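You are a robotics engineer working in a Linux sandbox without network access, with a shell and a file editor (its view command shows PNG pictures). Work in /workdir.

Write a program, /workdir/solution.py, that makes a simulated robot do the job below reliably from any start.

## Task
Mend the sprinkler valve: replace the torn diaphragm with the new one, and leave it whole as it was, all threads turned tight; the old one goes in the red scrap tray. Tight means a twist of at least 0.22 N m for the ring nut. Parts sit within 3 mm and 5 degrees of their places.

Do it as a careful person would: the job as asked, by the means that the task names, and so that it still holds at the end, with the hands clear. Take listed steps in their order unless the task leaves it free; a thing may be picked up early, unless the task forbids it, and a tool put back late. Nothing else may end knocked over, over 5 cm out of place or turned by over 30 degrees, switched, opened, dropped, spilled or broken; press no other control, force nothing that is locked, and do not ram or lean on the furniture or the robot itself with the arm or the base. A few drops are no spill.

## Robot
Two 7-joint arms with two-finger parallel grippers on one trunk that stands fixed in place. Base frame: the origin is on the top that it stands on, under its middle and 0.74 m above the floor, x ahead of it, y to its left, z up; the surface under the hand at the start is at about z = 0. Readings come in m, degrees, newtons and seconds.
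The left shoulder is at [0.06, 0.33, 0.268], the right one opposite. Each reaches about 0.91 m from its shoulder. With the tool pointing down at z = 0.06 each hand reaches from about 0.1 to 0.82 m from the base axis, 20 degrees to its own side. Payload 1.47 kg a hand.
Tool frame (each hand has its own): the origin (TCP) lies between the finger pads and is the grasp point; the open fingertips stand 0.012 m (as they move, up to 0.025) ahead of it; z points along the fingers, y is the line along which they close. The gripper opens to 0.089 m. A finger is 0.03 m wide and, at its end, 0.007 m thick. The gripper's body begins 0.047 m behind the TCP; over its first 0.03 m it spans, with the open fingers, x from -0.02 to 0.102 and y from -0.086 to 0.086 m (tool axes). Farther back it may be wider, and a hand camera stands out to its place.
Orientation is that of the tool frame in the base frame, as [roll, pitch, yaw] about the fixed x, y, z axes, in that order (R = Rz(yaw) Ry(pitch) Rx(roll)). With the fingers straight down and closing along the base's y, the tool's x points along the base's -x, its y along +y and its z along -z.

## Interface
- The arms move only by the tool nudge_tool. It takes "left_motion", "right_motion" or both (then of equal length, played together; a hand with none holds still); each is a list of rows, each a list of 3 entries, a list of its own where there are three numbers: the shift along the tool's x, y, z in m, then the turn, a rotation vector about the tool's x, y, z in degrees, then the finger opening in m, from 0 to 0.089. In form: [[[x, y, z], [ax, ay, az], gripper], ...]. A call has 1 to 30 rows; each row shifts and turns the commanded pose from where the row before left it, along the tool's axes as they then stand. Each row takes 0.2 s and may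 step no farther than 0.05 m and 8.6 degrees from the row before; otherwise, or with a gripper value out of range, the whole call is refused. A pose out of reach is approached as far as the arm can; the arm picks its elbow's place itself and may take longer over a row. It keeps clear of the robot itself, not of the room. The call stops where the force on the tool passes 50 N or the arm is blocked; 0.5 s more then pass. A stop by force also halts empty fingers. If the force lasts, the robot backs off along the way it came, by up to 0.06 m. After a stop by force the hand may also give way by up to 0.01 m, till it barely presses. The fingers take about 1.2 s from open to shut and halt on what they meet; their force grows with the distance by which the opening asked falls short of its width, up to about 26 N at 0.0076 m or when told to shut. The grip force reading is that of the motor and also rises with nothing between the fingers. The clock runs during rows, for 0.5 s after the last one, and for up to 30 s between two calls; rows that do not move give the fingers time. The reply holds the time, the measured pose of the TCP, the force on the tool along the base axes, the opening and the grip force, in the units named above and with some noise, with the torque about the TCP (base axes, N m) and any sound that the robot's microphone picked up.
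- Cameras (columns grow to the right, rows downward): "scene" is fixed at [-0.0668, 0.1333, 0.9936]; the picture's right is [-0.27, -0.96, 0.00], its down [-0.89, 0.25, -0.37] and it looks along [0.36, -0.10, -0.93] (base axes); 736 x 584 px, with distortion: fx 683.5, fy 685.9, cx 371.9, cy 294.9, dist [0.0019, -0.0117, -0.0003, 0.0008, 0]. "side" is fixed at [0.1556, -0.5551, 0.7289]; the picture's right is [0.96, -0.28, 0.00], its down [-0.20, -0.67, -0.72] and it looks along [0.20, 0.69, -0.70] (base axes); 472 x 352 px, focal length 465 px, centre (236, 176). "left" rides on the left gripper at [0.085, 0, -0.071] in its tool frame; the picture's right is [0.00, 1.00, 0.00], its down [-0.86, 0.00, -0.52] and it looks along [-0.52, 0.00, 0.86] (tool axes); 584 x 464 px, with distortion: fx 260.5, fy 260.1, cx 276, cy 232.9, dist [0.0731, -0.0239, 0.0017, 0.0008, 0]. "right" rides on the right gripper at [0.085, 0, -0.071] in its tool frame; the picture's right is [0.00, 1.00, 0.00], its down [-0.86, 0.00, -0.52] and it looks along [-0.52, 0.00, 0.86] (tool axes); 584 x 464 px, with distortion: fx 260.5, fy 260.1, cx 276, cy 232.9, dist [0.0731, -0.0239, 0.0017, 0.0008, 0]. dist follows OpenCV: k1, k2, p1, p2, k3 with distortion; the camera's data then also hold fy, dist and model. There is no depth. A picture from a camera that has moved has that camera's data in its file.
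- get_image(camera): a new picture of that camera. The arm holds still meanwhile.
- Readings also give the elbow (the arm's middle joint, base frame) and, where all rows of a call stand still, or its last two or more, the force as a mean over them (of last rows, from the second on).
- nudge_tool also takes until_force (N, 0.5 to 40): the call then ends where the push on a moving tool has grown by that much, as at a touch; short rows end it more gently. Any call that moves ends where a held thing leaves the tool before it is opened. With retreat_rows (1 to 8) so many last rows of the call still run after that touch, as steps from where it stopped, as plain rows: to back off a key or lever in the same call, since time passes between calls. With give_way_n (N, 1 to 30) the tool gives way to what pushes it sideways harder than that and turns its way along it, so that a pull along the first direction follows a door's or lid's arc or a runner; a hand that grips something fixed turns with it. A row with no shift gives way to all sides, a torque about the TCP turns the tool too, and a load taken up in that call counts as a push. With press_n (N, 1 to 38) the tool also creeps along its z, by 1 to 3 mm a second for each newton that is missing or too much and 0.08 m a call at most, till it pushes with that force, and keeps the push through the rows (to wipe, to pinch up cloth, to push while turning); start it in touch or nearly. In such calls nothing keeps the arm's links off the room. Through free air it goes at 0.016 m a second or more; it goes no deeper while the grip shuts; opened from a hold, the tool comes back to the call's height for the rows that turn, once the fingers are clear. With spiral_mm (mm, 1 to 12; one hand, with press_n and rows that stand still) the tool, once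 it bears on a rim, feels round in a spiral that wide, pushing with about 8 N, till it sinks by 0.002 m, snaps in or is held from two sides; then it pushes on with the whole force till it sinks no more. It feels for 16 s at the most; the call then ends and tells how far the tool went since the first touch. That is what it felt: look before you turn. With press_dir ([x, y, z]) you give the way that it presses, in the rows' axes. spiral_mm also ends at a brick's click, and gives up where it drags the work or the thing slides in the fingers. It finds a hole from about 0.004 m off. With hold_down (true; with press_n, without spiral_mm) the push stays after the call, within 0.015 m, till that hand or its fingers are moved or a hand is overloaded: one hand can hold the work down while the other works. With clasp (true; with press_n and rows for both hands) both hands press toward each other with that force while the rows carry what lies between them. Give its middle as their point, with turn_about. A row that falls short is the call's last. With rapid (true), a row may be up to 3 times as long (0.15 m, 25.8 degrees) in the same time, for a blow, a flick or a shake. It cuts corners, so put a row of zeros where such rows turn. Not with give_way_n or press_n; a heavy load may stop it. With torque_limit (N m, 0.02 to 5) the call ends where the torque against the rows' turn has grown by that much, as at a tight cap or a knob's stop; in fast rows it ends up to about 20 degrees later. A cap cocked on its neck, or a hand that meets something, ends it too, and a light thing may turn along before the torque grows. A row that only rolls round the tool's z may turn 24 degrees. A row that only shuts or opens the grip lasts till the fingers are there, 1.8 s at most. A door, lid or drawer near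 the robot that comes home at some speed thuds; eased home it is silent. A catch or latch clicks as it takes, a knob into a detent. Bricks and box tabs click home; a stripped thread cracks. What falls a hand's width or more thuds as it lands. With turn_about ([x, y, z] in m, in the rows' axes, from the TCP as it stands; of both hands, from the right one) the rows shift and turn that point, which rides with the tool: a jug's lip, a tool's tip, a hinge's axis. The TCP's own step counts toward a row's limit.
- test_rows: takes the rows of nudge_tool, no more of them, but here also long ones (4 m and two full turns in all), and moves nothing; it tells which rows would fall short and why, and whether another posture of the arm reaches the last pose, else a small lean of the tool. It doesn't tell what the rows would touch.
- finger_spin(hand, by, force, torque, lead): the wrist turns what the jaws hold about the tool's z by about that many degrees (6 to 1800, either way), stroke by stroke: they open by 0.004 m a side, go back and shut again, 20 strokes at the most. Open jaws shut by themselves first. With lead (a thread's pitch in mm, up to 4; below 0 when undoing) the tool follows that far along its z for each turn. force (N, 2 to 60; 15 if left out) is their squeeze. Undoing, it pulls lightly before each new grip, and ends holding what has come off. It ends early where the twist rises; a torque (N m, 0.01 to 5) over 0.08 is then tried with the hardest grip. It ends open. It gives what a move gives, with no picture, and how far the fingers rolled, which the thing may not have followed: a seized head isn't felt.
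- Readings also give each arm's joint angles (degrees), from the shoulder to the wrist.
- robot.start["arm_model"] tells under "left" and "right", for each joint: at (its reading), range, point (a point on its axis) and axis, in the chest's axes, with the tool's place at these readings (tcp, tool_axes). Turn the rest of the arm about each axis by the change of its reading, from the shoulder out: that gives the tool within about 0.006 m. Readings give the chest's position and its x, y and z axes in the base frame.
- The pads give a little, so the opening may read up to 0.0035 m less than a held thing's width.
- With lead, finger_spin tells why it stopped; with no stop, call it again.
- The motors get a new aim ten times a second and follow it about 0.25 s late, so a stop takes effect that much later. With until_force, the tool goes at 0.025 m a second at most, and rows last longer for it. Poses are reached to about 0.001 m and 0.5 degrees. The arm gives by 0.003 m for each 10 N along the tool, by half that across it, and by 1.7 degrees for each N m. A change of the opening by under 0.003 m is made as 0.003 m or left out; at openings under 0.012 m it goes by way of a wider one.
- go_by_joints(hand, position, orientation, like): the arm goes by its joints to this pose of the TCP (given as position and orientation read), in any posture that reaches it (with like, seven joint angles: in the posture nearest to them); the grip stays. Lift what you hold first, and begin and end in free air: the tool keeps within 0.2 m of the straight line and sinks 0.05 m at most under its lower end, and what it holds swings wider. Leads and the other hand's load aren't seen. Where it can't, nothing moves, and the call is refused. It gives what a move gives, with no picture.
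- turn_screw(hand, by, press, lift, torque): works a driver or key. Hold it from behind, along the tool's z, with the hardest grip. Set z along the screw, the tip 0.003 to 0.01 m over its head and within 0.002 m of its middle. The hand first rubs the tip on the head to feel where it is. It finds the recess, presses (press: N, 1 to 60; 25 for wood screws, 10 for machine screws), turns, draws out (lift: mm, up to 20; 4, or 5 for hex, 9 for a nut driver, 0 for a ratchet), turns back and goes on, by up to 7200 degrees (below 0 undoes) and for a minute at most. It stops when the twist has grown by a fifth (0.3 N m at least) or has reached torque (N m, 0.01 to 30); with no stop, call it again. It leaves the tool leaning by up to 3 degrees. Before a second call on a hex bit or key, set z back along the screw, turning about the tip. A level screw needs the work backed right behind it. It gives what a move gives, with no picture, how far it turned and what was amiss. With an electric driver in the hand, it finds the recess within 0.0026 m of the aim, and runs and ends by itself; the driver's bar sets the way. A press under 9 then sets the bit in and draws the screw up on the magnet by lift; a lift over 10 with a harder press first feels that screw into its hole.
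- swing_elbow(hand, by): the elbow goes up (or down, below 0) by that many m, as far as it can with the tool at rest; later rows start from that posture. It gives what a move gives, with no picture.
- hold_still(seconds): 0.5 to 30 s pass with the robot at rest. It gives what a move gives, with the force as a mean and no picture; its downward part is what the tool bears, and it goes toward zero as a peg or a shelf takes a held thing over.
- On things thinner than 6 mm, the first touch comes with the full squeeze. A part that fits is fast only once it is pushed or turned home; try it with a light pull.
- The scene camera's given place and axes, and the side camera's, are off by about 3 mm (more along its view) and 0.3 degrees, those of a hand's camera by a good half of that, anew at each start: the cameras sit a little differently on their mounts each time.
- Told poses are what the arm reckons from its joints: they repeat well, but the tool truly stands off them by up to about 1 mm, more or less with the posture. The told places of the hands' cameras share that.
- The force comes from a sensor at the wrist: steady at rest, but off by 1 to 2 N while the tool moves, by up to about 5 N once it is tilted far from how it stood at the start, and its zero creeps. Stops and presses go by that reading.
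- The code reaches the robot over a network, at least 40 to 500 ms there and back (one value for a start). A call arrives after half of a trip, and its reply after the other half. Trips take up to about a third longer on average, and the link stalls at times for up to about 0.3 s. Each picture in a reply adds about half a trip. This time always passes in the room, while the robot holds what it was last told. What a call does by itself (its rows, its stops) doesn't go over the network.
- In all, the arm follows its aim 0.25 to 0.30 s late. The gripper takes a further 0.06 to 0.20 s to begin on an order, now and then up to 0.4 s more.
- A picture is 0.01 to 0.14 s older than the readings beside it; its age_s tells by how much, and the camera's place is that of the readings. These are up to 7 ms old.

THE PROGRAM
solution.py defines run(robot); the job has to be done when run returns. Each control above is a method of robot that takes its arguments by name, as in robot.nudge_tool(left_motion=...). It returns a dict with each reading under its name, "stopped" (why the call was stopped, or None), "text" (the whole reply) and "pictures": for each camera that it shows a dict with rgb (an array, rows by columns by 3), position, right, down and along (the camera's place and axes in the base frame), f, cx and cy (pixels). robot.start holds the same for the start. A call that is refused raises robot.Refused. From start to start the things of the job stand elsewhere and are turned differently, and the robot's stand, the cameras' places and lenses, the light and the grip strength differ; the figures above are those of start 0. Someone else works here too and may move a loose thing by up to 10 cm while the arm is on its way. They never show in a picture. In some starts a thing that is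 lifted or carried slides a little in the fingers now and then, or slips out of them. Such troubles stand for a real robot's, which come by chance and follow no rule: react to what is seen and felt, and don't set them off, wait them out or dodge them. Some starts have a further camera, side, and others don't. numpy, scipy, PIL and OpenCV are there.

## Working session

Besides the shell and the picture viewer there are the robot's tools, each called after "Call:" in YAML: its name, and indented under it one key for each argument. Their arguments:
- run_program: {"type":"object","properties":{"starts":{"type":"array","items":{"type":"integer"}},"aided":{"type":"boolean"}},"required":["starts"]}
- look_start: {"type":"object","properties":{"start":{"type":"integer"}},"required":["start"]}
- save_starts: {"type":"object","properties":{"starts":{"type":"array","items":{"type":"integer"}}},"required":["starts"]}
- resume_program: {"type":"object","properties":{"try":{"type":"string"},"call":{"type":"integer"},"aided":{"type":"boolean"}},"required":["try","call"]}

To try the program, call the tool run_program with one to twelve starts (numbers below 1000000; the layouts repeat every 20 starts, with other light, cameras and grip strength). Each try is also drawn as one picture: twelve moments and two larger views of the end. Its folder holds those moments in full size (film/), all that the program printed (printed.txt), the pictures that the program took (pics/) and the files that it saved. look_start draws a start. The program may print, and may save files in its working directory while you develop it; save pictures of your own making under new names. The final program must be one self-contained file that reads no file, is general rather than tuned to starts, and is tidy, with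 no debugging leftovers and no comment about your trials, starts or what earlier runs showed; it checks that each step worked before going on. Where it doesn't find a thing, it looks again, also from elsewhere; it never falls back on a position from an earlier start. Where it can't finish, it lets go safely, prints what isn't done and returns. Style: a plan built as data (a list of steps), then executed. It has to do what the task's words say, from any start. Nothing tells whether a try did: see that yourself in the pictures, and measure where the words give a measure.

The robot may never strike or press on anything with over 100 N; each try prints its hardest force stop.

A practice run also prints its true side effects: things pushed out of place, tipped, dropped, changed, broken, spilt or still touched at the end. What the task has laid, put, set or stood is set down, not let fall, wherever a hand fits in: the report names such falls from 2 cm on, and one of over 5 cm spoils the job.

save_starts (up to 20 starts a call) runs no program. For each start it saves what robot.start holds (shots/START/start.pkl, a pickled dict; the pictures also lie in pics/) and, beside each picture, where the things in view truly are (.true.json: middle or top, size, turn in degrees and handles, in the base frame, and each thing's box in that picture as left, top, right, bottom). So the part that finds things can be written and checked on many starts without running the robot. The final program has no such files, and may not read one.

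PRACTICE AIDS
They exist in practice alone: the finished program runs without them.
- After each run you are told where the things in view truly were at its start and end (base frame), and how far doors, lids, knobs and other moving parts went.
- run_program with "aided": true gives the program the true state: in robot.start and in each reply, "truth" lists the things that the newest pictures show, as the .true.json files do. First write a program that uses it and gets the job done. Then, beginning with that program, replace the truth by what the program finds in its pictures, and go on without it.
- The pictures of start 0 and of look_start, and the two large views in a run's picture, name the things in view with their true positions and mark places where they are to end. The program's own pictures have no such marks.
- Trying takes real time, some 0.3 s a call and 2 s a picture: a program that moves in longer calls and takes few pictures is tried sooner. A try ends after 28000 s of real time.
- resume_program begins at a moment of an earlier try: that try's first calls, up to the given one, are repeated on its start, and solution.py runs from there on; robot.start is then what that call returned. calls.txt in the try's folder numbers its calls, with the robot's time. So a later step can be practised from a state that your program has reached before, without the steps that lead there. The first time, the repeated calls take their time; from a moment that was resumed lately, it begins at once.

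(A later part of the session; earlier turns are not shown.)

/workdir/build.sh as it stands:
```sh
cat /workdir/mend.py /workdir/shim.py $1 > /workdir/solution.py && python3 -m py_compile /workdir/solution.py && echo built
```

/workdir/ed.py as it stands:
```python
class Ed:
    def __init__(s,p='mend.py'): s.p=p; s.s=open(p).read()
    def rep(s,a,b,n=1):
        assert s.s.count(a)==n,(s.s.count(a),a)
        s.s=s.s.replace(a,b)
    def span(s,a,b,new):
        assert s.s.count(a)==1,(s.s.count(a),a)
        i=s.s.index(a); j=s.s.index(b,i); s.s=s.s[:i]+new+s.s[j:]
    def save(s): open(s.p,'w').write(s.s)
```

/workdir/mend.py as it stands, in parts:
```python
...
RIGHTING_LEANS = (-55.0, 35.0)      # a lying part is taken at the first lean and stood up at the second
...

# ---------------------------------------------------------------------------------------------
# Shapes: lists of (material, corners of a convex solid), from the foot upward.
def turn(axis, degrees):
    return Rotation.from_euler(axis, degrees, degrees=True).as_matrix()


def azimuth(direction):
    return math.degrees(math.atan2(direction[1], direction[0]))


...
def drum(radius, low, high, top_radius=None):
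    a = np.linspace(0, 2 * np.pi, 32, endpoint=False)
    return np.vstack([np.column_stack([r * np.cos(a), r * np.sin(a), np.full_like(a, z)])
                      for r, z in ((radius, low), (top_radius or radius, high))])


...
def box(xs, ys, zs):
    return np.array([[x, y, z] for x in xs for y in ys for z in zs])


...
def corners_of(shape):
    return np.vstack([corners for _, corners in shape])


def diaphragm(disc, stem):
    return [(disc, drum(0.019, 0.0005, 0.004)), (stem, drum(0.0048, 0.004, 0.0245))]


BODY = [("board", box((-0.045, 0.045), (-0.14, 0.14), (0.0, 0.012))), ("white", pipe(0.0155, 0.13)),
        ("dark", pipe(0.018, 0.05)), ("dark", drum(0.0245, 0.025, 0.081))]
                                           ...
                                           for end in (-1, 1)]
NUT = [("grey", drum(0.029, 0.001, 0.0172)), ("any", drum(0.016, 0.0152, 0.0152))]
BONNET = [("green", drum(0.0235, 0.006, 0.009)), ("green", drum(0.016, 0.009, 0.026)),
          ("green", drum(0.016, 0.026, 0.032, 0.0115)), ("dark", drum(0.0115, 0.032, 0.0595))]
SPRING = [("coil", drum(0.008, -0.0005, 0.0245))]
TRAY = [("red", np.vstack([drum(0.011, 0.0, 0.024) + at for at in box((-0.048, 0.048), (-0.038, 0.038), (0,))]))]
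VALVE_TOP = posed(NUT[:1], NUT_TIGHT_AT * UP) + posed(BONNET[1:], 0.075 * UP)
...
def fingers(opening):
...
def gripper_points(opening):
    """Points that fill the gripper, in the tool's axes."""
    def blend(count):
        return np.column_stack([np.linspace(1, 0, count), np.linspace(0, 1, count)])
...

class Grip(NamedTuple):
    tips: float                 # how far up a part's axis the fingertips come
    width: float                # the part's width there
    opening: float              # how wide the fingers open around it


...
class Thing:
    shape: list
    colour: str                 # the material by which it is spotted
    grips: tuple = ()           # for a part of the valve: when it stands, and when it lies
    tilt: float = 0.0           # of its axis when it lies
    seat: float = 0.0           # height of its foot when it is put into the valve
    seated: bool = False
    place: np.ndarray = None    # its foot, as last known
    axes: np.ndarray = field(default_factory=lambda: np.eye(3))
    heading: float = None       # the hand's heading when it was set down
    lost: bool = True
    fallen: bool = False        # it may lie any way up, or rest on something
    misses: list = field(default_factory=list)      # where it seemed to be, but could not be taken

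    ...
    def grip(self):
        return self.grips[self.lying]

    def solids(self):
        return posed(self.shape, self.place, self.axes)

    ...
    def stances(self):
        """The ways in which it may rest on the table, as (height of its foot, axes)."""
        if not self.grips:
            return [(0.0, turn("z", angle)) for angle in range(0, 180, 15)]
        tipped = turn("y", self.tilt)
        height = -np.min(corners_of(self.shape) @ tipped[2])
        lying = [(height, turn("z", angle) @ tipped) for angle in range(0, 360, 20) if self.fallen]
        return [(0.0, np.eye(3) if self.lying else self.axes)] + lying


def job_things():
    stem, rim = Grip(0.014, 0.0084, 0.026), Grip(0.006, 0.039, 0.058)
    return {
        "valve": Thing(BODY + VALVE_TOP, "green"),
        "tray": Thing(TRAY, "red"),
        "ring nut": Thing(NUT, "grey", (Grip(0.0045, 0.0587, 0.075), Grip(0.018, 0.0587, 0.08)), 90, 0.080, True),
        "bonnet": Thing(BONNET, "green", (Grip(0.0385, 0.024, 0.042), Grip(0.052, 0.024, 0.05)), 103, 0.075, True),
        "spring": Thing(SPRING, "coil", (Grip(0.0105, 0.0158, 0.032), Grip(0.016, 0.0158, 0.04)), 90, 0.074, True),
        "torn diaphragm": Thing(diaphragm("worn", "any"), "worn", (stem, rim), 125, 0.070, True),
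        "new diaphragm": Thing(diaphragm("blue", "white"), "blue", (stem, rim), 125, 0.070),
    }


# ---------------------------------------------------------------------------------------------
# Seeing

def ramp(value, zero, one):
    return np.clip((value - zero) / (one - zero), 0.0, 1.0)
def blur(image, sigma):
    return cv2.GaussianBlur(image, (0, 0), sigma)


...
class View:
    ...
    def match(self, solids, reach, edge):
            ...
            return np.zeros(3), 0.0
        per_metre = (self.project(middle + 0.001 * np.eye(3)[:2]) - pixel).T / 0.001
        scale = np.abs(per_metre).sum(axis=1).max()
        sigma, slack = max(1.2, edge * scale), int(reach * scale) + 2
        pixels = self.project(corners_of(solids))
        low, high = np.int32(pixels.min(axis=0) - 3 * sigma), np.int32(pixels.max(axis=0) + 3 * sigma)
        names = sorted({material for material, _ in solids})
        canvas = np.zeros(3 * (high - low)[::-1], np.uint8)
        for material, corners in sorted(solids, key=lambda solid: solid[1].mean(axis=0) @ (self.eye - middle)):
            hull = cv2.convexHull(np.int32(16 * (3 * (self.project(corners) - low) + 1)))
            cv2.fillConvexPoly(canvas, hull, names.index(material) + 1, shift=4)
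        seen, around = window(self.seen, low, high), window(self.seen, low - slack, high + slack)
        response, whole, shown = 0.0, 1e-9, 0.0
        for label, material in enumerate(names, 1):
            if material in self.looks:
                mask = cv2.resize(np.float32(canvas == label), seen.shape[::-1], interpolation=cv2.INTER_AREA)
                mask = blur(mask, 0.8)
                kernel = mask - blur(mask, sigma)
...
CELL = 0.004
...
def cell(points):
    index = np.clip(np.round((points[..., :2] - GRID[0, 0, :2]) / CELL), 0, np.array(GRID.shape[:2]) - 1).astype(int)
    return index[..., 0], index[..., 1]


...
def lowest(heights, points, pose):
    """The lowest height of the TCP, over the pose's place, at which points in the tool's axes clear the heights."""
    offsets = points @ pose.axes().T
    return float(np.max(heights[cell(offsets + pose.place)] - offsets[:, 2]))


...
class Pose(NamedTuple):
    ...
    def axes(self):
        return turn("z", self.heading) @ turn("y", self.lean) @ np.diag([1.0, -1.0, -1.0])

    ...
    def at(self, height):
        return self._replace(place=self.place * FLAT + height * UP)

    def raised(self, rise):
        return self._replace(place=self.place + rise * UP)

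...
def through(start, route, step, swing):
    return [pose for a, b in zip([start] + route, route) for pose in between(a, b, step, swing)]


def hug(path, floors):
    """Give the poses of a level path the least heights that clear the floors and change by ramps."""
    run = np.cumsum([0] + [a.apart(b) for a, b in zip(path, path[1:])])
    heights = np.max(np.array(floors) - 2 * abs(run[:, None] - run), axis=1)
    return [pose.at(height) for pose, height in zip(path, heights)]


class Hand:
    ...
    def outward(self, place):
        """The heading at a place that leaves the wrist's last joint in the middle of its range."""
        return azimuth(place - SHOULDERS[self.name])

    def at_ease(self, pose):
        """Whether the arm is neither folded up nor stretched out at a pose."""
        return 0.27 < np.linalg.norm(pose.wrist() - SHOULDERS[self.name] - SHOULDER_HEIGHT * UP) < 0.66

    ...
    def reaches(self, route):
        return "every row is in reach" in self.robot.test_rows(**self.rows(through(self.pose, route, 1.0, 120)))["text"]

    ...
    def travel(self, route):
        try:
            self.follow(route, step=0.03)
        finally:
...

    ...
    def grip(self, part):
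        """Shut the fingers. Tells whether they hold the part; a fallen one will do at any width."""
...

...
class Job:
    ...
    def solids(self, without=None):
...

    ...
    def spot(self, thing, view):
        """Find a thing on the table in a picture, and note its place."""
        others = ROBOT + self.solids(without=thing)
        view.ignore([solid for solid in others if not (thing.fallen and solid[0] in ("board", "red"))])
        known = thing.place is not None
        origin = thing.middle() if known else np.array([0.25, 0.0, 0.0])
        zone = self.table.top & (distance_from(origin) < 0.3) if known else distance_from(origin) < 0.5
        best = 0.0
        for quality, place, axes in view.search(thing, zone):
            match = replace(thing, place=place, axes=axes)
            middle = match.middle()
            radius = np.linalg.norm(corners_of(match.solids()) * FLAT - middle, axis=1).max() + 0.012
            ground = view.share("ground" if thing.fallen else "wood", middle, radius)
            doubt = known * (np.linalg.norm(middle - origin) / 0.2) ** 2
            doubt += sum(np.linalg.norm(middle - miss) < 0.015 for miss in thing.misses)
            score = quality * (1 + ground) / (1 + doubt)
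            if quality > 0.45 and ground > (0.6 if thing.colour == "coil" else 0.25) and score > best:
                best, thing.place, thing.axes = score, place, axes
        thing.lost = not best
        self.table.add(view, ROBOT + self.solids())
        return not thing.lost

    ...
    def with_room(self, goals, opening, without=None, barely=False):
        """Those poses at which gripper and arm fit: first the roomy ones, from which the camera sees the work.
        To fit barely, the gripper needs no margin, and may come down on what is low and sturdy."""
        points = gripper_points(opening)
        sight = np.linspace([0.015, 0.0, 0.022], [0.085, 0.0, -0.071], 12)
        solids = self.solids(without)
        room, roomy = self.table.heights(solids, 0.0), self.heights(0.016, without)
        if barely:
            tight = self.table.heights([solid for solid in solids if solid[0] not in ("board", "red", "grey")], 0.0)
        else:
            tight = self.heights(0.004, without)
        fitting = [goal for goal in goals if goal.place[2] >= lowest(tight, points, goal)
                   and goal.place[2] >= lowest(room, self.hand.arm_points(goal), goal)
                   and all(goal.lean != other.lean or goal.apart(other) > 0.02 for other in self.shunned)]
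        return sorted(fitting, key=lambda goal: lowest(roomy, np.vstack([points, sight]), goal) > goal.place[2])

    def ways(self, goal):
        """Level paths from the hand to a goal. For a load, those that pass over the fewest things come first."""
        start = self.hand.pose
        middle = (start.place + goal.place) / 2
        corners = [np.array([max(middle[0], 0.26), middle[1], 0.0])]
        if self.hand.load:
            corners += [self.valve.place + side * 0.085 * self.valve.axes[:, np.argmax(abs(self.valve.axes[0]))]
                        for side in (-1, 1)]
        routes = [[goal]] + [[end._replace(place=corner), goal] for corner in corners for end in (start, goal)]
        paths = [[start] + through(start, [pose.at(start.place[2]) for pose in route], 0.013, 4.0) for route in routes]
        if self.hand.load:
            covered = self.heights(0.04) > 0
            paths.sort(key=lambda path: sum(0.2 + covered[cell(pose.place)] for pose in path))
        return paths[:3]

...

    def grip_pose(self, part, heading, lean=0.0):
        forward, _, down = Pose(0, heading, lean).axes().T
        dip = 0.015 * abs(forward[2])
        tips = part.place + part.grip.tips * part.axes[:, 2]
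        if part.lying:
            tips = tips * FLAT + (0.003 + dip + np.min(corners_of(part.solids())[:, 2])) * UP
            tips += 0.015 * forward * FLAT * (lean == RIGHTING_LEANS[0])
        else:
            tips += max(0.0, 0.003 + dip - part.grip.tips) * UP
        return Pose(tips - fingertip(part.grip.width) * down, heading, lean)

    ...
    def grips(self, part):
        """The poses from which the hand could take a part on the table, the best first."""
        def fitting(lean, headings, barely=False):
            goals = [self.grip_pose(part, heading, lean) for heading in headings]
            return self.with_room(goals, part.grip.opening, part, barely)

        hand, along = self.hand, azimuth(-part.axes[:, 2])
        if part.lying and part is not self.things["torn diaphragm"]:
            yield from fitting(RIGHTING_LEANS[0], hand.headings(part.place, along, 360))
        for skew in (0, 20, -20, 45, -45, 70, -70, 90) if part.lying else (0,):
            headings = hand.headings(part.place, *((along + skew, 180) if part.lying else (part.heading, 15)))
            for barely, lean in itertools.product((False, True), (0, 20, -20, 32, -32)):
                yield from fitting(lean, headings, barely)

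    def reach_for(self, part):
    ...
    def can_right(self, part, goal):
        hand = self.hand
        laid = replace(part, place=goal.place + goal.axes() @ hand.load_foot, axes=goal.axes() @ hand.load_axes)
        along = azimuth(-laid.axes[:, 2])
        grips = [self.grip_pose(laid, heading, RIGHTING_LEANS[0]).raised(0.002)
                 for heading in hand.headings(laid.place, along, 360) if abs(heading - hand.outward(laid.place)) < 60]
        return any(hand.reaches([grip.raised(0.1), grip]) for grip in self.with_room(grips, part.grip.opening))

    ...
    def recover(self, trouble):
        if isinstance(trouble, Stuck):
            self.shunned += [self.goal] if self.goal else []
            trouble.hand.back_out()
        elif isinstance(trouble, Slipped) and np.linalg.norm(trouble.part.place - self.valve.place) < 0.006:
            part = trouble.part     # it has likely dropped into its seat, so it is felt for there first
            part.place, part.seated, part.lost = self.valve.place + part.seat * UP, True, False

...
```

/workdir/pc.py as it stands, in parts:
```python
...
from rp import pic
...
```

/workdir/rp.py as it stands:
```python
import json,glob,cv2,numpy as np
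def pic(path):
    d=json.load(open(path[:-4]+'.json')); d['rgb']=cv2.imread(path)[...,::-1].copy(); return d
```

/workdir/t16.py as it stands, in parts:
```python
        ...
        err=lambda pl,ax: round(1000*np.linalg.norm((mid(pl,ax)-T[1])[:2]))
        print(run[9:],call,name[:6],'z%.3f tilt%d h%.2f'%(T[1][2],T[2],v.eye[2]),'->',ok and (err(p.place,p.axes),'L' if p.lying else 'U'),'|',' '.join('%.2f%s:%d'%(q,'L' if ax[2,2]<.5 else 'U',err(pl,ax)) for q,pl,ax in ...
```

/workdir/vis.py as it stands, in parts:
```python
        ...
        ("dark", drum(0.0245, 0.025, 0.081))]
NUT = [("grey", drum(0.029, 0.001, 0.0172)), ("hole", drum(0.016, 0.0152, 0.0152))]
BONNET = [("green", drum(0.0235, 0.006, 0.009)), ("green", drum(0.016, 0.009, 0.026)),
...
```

View /workdir/tmp/m1.png

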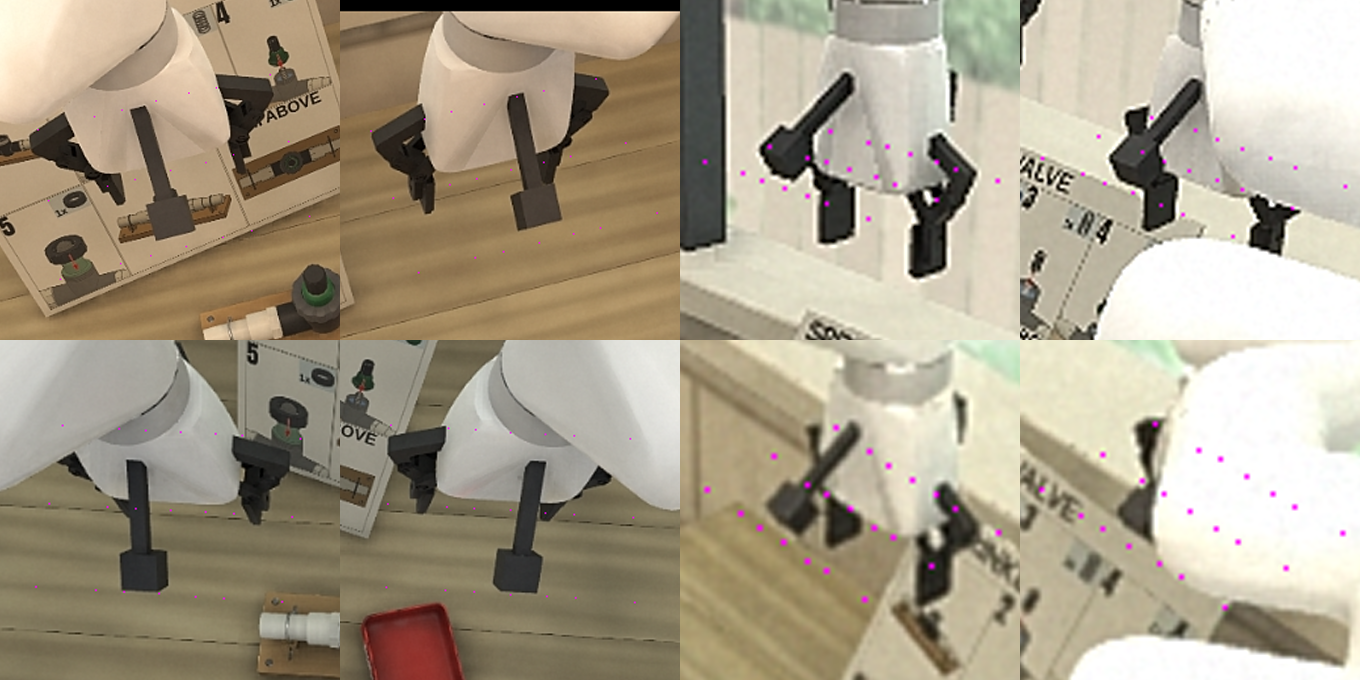

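```bash
cd /workdir; cat > e23.py <<'EOF'
from ed import Ed
e=Ed()
e.span('''    def blend(count):''','''class Grip''','''    linkage = [box((-0.022, 0.022), (0.0, side * (0.068 + 0.2 * opening)), (-0.08, -0.045)) for side in (-1, 1)]
    housing = box((-0.038, 0.038), (-0.052, 0.052), (-0.15, -0.075))
    camera = box((0.022, 0.105), (-0.02, 0.02), (-0.1, -0.053))
    blend = np.linspace([1, 0], [0, 1], 6)
    weights = np.kron(np.kron(blend, blend), blend)
    return np.vstack([weights @ corners for corners in [*linkage, housing, camera, *(c for _, c in fingers(opening))]])


''')
e.rep('("any", drum(0.016, 0.0152, 0.0152))','("hole", drum(0.016, 0.0152, 0.0152))')
e.rep('''        for material, corners in sorted(solids, key=lambda solid: solid[1].mean(axis=0) @ (self.eye - middle)):
''','''        for material, corners in sorted(solids, key=lambda s: (s[0] == "hole", s[1].mean(axis=0) @ (self.eye - middle))):
''')
e.rep('''    tilt: float = 0.0           # of its axis when it lies
''','''    tilts: tuple = ()           # of its axis, in the ways in which it can lie
''')
e.span('''        tipped = turn("y", self.tilt)''','''def job_things''','''        stances = [(0.0, np.eye(3) if self.lying else self.axes)]
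        for tilt in self.tilts if self.fallen else ():
            height = -np.min(corners_of(self.shape) @ turn("y", tilt)[2])
            stances += [(height, turn("z", angle) @ turn("y", tilt)) for angle in range(0, 360 if tilt < 180 else 1, 20)]
        return stances


''')
e.span('''    stem, rim = Grip''','''# ------''','''    stem, rim = Grip(0.014, 0.0084, 0.026), Grip(0.006, 0.039, 0.058)
    nut = Grip(0.0045, 0.0587, 0.075), Grip(0.014, 0.0587, 0.078)
    bonnet = Grip(0.0385, 0.024, 0.042), Grip(0.052, 0.024, 0.05)
    spring = Grip(0.0105, 0.0158, 0.032), Grip(0.016, 0.0158, 0.04)
    return {
        "valve": Thing(BODY + VALVE_TOP, "green"),
        "tray": Thing(TRAY, "red"),
        "ring nut": Thing(NUT, "grey", nut, tilts=(90, 180), seat=0.080, seated=True),
        "bonnet": Thing(BONNET, "green", bonnet, tilts=(103,), seat=0.075, seated=True),
        "spring": Thing(SPRING, "coil", spring, tilts=(90,), seat=0.074, seated=True),
        "torn diaphragm": Thing(diaphragm("worn", "any"), "worn", (stem, rim), tilts=(125,), seat=0.070, seated=True),
        "new diaphragm": Thing(diaphragm("blue", "white"), "blue", (stem, rim), tilts=(125,), seat=0.070),
    }


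''')
e.rep('''            doubt = known * (np.linalg.norm(middle - origin) / 0.2) ** 2
''','''            doubt = known * (np.linalg.norm(middle - origin) / 0.2) ** 2 + 0.1 * (axes[:, 2] @ expected < -0.5)
''')
e.rep('''        known = thing.place is not None
''','''        known, expected = thing.place is not None, thing.axes[:, 2]
''')
e.span('''    def ways(self, goal):''','''    def grip_pose''','''    def ways(self, goal, hover, opening):
        """Paths over all obstacles to above a goal. With a load, those that keep low over open table come first."""
        hand, start = self.hand, self.hand.pose
        heights = np.maximum(self.table.heights(self.solids(), 0.012), 0.01 if hand.load else 0.045)
        points = hand.points(opening)
        middle = (start.place + goal.place) / 2
        corners = [np.array([max(middle[0], 0.26), middle[1], 0.0])]
        if hand.load:
            across = self.valve.axes[:, np.argmax(abs(self.valve.axes[0]))]
            corners += [self.valve.place + side * 0.085 * across for side in (-1, 1)]
        paths = []
        for route in [[goal]] + [[end._replace(place=corner), goal] for corner in corners for end in (start, goal)]:
            path = [start] + through(start, [pose.at(start.place[2]) for pose in route], 0.013, 4.0)
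            floors = [lowest(heights, points, pose) + 0.019 for pose in path]
            above = goal.at(max(floors[-1], goal.place[2] + hover))
            paths.append(hug(path, [max(floors[0], start.place[2]), *floors[1:-1], above.place[2]]) + [above])
        if hand.load:
            clutter, depth = 0.02 + blur(np.sqrt(self.heights(0.0)), 0.04 / CELL), points[:, 2].max()
            paths.sort(key=lambda path: sum(clutter[cell(pose.place)] * (pose.place[2] - depth) for pose in path))
        return paths[:4 if hand.load else 3]

    def approach(self, goals, hover, opening):
        """Travel to above the first goal that the arm can reach, and give that goal."""
        hand = self.hand
        for goal in goals:
            for *path, above in self.ways(goal, hover, opening):
                if hand.reaches(path[::math.ceil(len(path) / 20)] + [path[-1], goal]):
                    if not hand.load:
                        hand.opening = opening
                    self.goal = goal
                    hand.travel([path[0]] + path[:-1:2] + [path[-1], above, above])
                    return goal
        return None

''')
e.rep('''        def fitting(lean, headings, barely=False):
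            goals = [self.grip_pose(part, heading, lean) for heading in headings]
            return self.with_room(goals, part.grip.opening, part, barely)

''','')
e.rep('''            yield from fitting(RIGHTING_LEANS[0], hand.headings(part.place, along, 360))
''','''            yield from self.with_room(self.righting_grips(part), part.grip.opening, part)
''')
e.rep('''                yield from fitting(lean, headings, barely)
''','''                goals = [self.grip_pose(part, heading, lean) for heading in headings]
                yield from self.with_room(goals, part.grip.opening, part, barely)

    def righting_grips(self, part):
        """Poses that take a lying part from its top end, so that leaning the other way stands it up."""
        upside_down = part.axes[2, 2] < -0.9
        headings = self.hand.headings(part.place, azimuth(-part.axes[:, 2]), 30 if upside_down else 360)
        return [self.grip_pose(part, heading, RIGHTING_LEANS[0]) for heading in headings]
''')
e.span('''        along = azimuth(-laid.axes[:, 2])''','''        return any(hand.reaches''','''        grips = [grip.raised(0.002) for grip in self.righting_grips(laid)
                 if abs(grip.heading - hand.outward(grip.place)) < 60 and hand.at_ease(grip)]
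''')
e.rep('''        room, roomy = self.table.heights(solids, 0.0), self.heights(0.016, without)
''','''        room, roomy = self.table.heights(solids, 0.0), self.heights(0.016, without)
''')
e.rep('''        points = gripper_points(opening)
        sight =''','''        if not goals:
            return []
        points = gripper_points(opening)
        sight =''')
e.rep('self.valve.place) < 0.006:\n            part = trouble.part     # it has likely dropped into its seat','self.valve.place) < 0.02:\n            part = trouble.part     # it may have dropped into its seat')
e.save()
EOF
python3 e23.py && sh build.sh && sed -i "s/'L' if p.lying else 'U'/'%d'%np.degrees(np.arccos(p.axes[2,2]))/; s/'L' if ax\[2,2\]<.5 else 'U'/'F' if ax[2,2]<-.9 else 'L' if ax[2,2]<.5 else 'U'/" t16.py && python3 t16.py 020_start{13,5,9} 021_start{5,0} | grep "ring n"; sh ts.sh 021_start5 "^DROP ('screw_on" 400 "ring" 2>/dev/null | grep "pic\|screw on\|lower\|w0.0[0-5]" | head -16
```

```text
built
13 55 ring n z0.010 tilt180 h0.31 -> (1, '179') | 0.70F:1 0.70F:1 0.53U:2 0.37L:17 0.37L:16 0.27L:334 1s
13 58 ring n z0.010 tilt180 h0.15 -> (2, '179') | 0.69F:2 0.69F:2 0.50U:3 0.33L:18 0.33L:18 0.30L:20 3s
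13 60 ring n z0.010 tilt180 h0.10 -> (3, '179') | 0.67F:3 0.67F:3 0.41U:4 0.26L:40 0.26L:40 0.22L:50 4s
5 56 ring n z0.010 tilt0 h0.31 -> (3, '0') | 0.90U:3 0.79F:3 0.79F:3 0.31L:364 0.27L:22 0.27L:19 1s
5 59 ring n z0.010 tilt0 h0.15 -> (2, '0') | 0.83U:2 0.60F:2 0.60F:2 0.35L:14 0.34L:14 0.33L:10 3s
5 61 ring n z0.010 tilt0 h0.10 -> (2, '0') | 0.72U:2 0.51F:2 0.51F:2 0.25L:19 0.24L:20 0.24L:19 4s
9 56 ring n z0.010 tilt0 h0.31 -> (1, '0') | 0.83U:1 0.70F:1 0.70F:1 0.25L:18 0.25L:18 0.25L:250 1s
9 59 ring n z0.010 tilt0 h0.15 -> (2, '0') | 0.81U:2 0.61F:1 0.61F:1 0.38L:15 0.38L:16 0.32L:11 4s
9 61 ring n z0.010 tilt0 h0.10 -> (2, '0') | 0.66U:2 0.60F:1 0.60F:1 0.29L:20 0.28L:20 0.27L:20 5s
5 317 ring n z0.010 tilt180 h0.31 -> (2, '179') | 0.73F:2 0.73F:2 0.60U:2 0.39L:12 0.38L:16 0.32L:15 0s
5 320 ring n z0.010 tilt180 h0.15 -> (2, '180') | 0.72F:2 0.72F:2 0.58U:2 0.37L:16 0.37L:17 0.32L:19 2s
0 235 ring n z0.010 tilt0 h0.31 -> (1, '0') | 0.75U:1 0.68F:2 0.68F:2 0.50L:153 0.46L:158 0.46L:153 1s
0 241 ring n z0.010 tilt0 h0.31 -> False | 0.23U:2 0.21F:1 0.21F:1 0s
0 247 ring n z0.010 tilt0 h0.31 -> False | 0.37U:1 0.35F:1 0.35F:1 0.32L:162 0.29L:163 0.29L:167 0s
#302 t540 l 1r  p[0.2425,0.053,0.0975] w0.0080 F[0.3,0.1,-0.4] [149,70]
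#304 t543 l 1r  p[0.2424,0.053,0.0975] w0.0000 F[0.4,0.1,-0.5] [149,70]
screw on ring nut: it slipped out of the fingers
#307 pic l []
#310 pic l []
#312 t556 l 1r  p[0.2566,-0.0154,0.0258] w0.0000 F[0.4,0.3,-0.1] [138,77]
screw on ring nut: the fingers did not get hold of it
#317 pic l [([0.181,-0.035,0.01],180)]
#320 pic l [([0.181,-0.035,0.01],180)]
#322 t573 l 1r  p[0.1816,-0.0342,0.0261] w0.0588 F[0.4,0.4,0.0] [141,87]
#323 t574 l 3r {uf12} p[0.1813,-0.034,0.0413] w0.0588 F[0.5,0.2,-0.4] [141,88]
#325 t576 l 5r  p[0.2042,-0.0441,0.0548] w0.0588 F[0.1,0.4,-0.4] [138,88]
#326 t579 l 26r {uf4} p[0.2045,-0.0446,0.0262] w0.0588 F[0.2,0.5,-0.2] [138,89] STOP14
lower ('gap -0.1','xy err',[0.2,-0.3],'foot',[0.1,-0.4,26.1])
#329 pic l []
screw on ring nut: it has to be taken anew,straight and by the main hand
```

```bash
cd /workdir && wc -l mend.py && cat build.sh && ls runs | tail -30
```

```text
1219 mend.py
cat /workdir/mend.py /workdir/shim.py $1 > /workdir/solution.py && python3 -m py_compile /workdir/solution.py && echo built
017_start10
017_start12
017_start17
017_start3
017_start4
017_start7
018_start1
018_start17
018_start3
018_start7
019_start1
019_start10
019_start12
019_start17
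019_start37
019_start4
020_start13
020_start2
020_start37
020_start5
020_start8
020_start9
021_start0
021_start11
021_start13
021_start2
021_start5
021_start6
021_start8
021_start9
```

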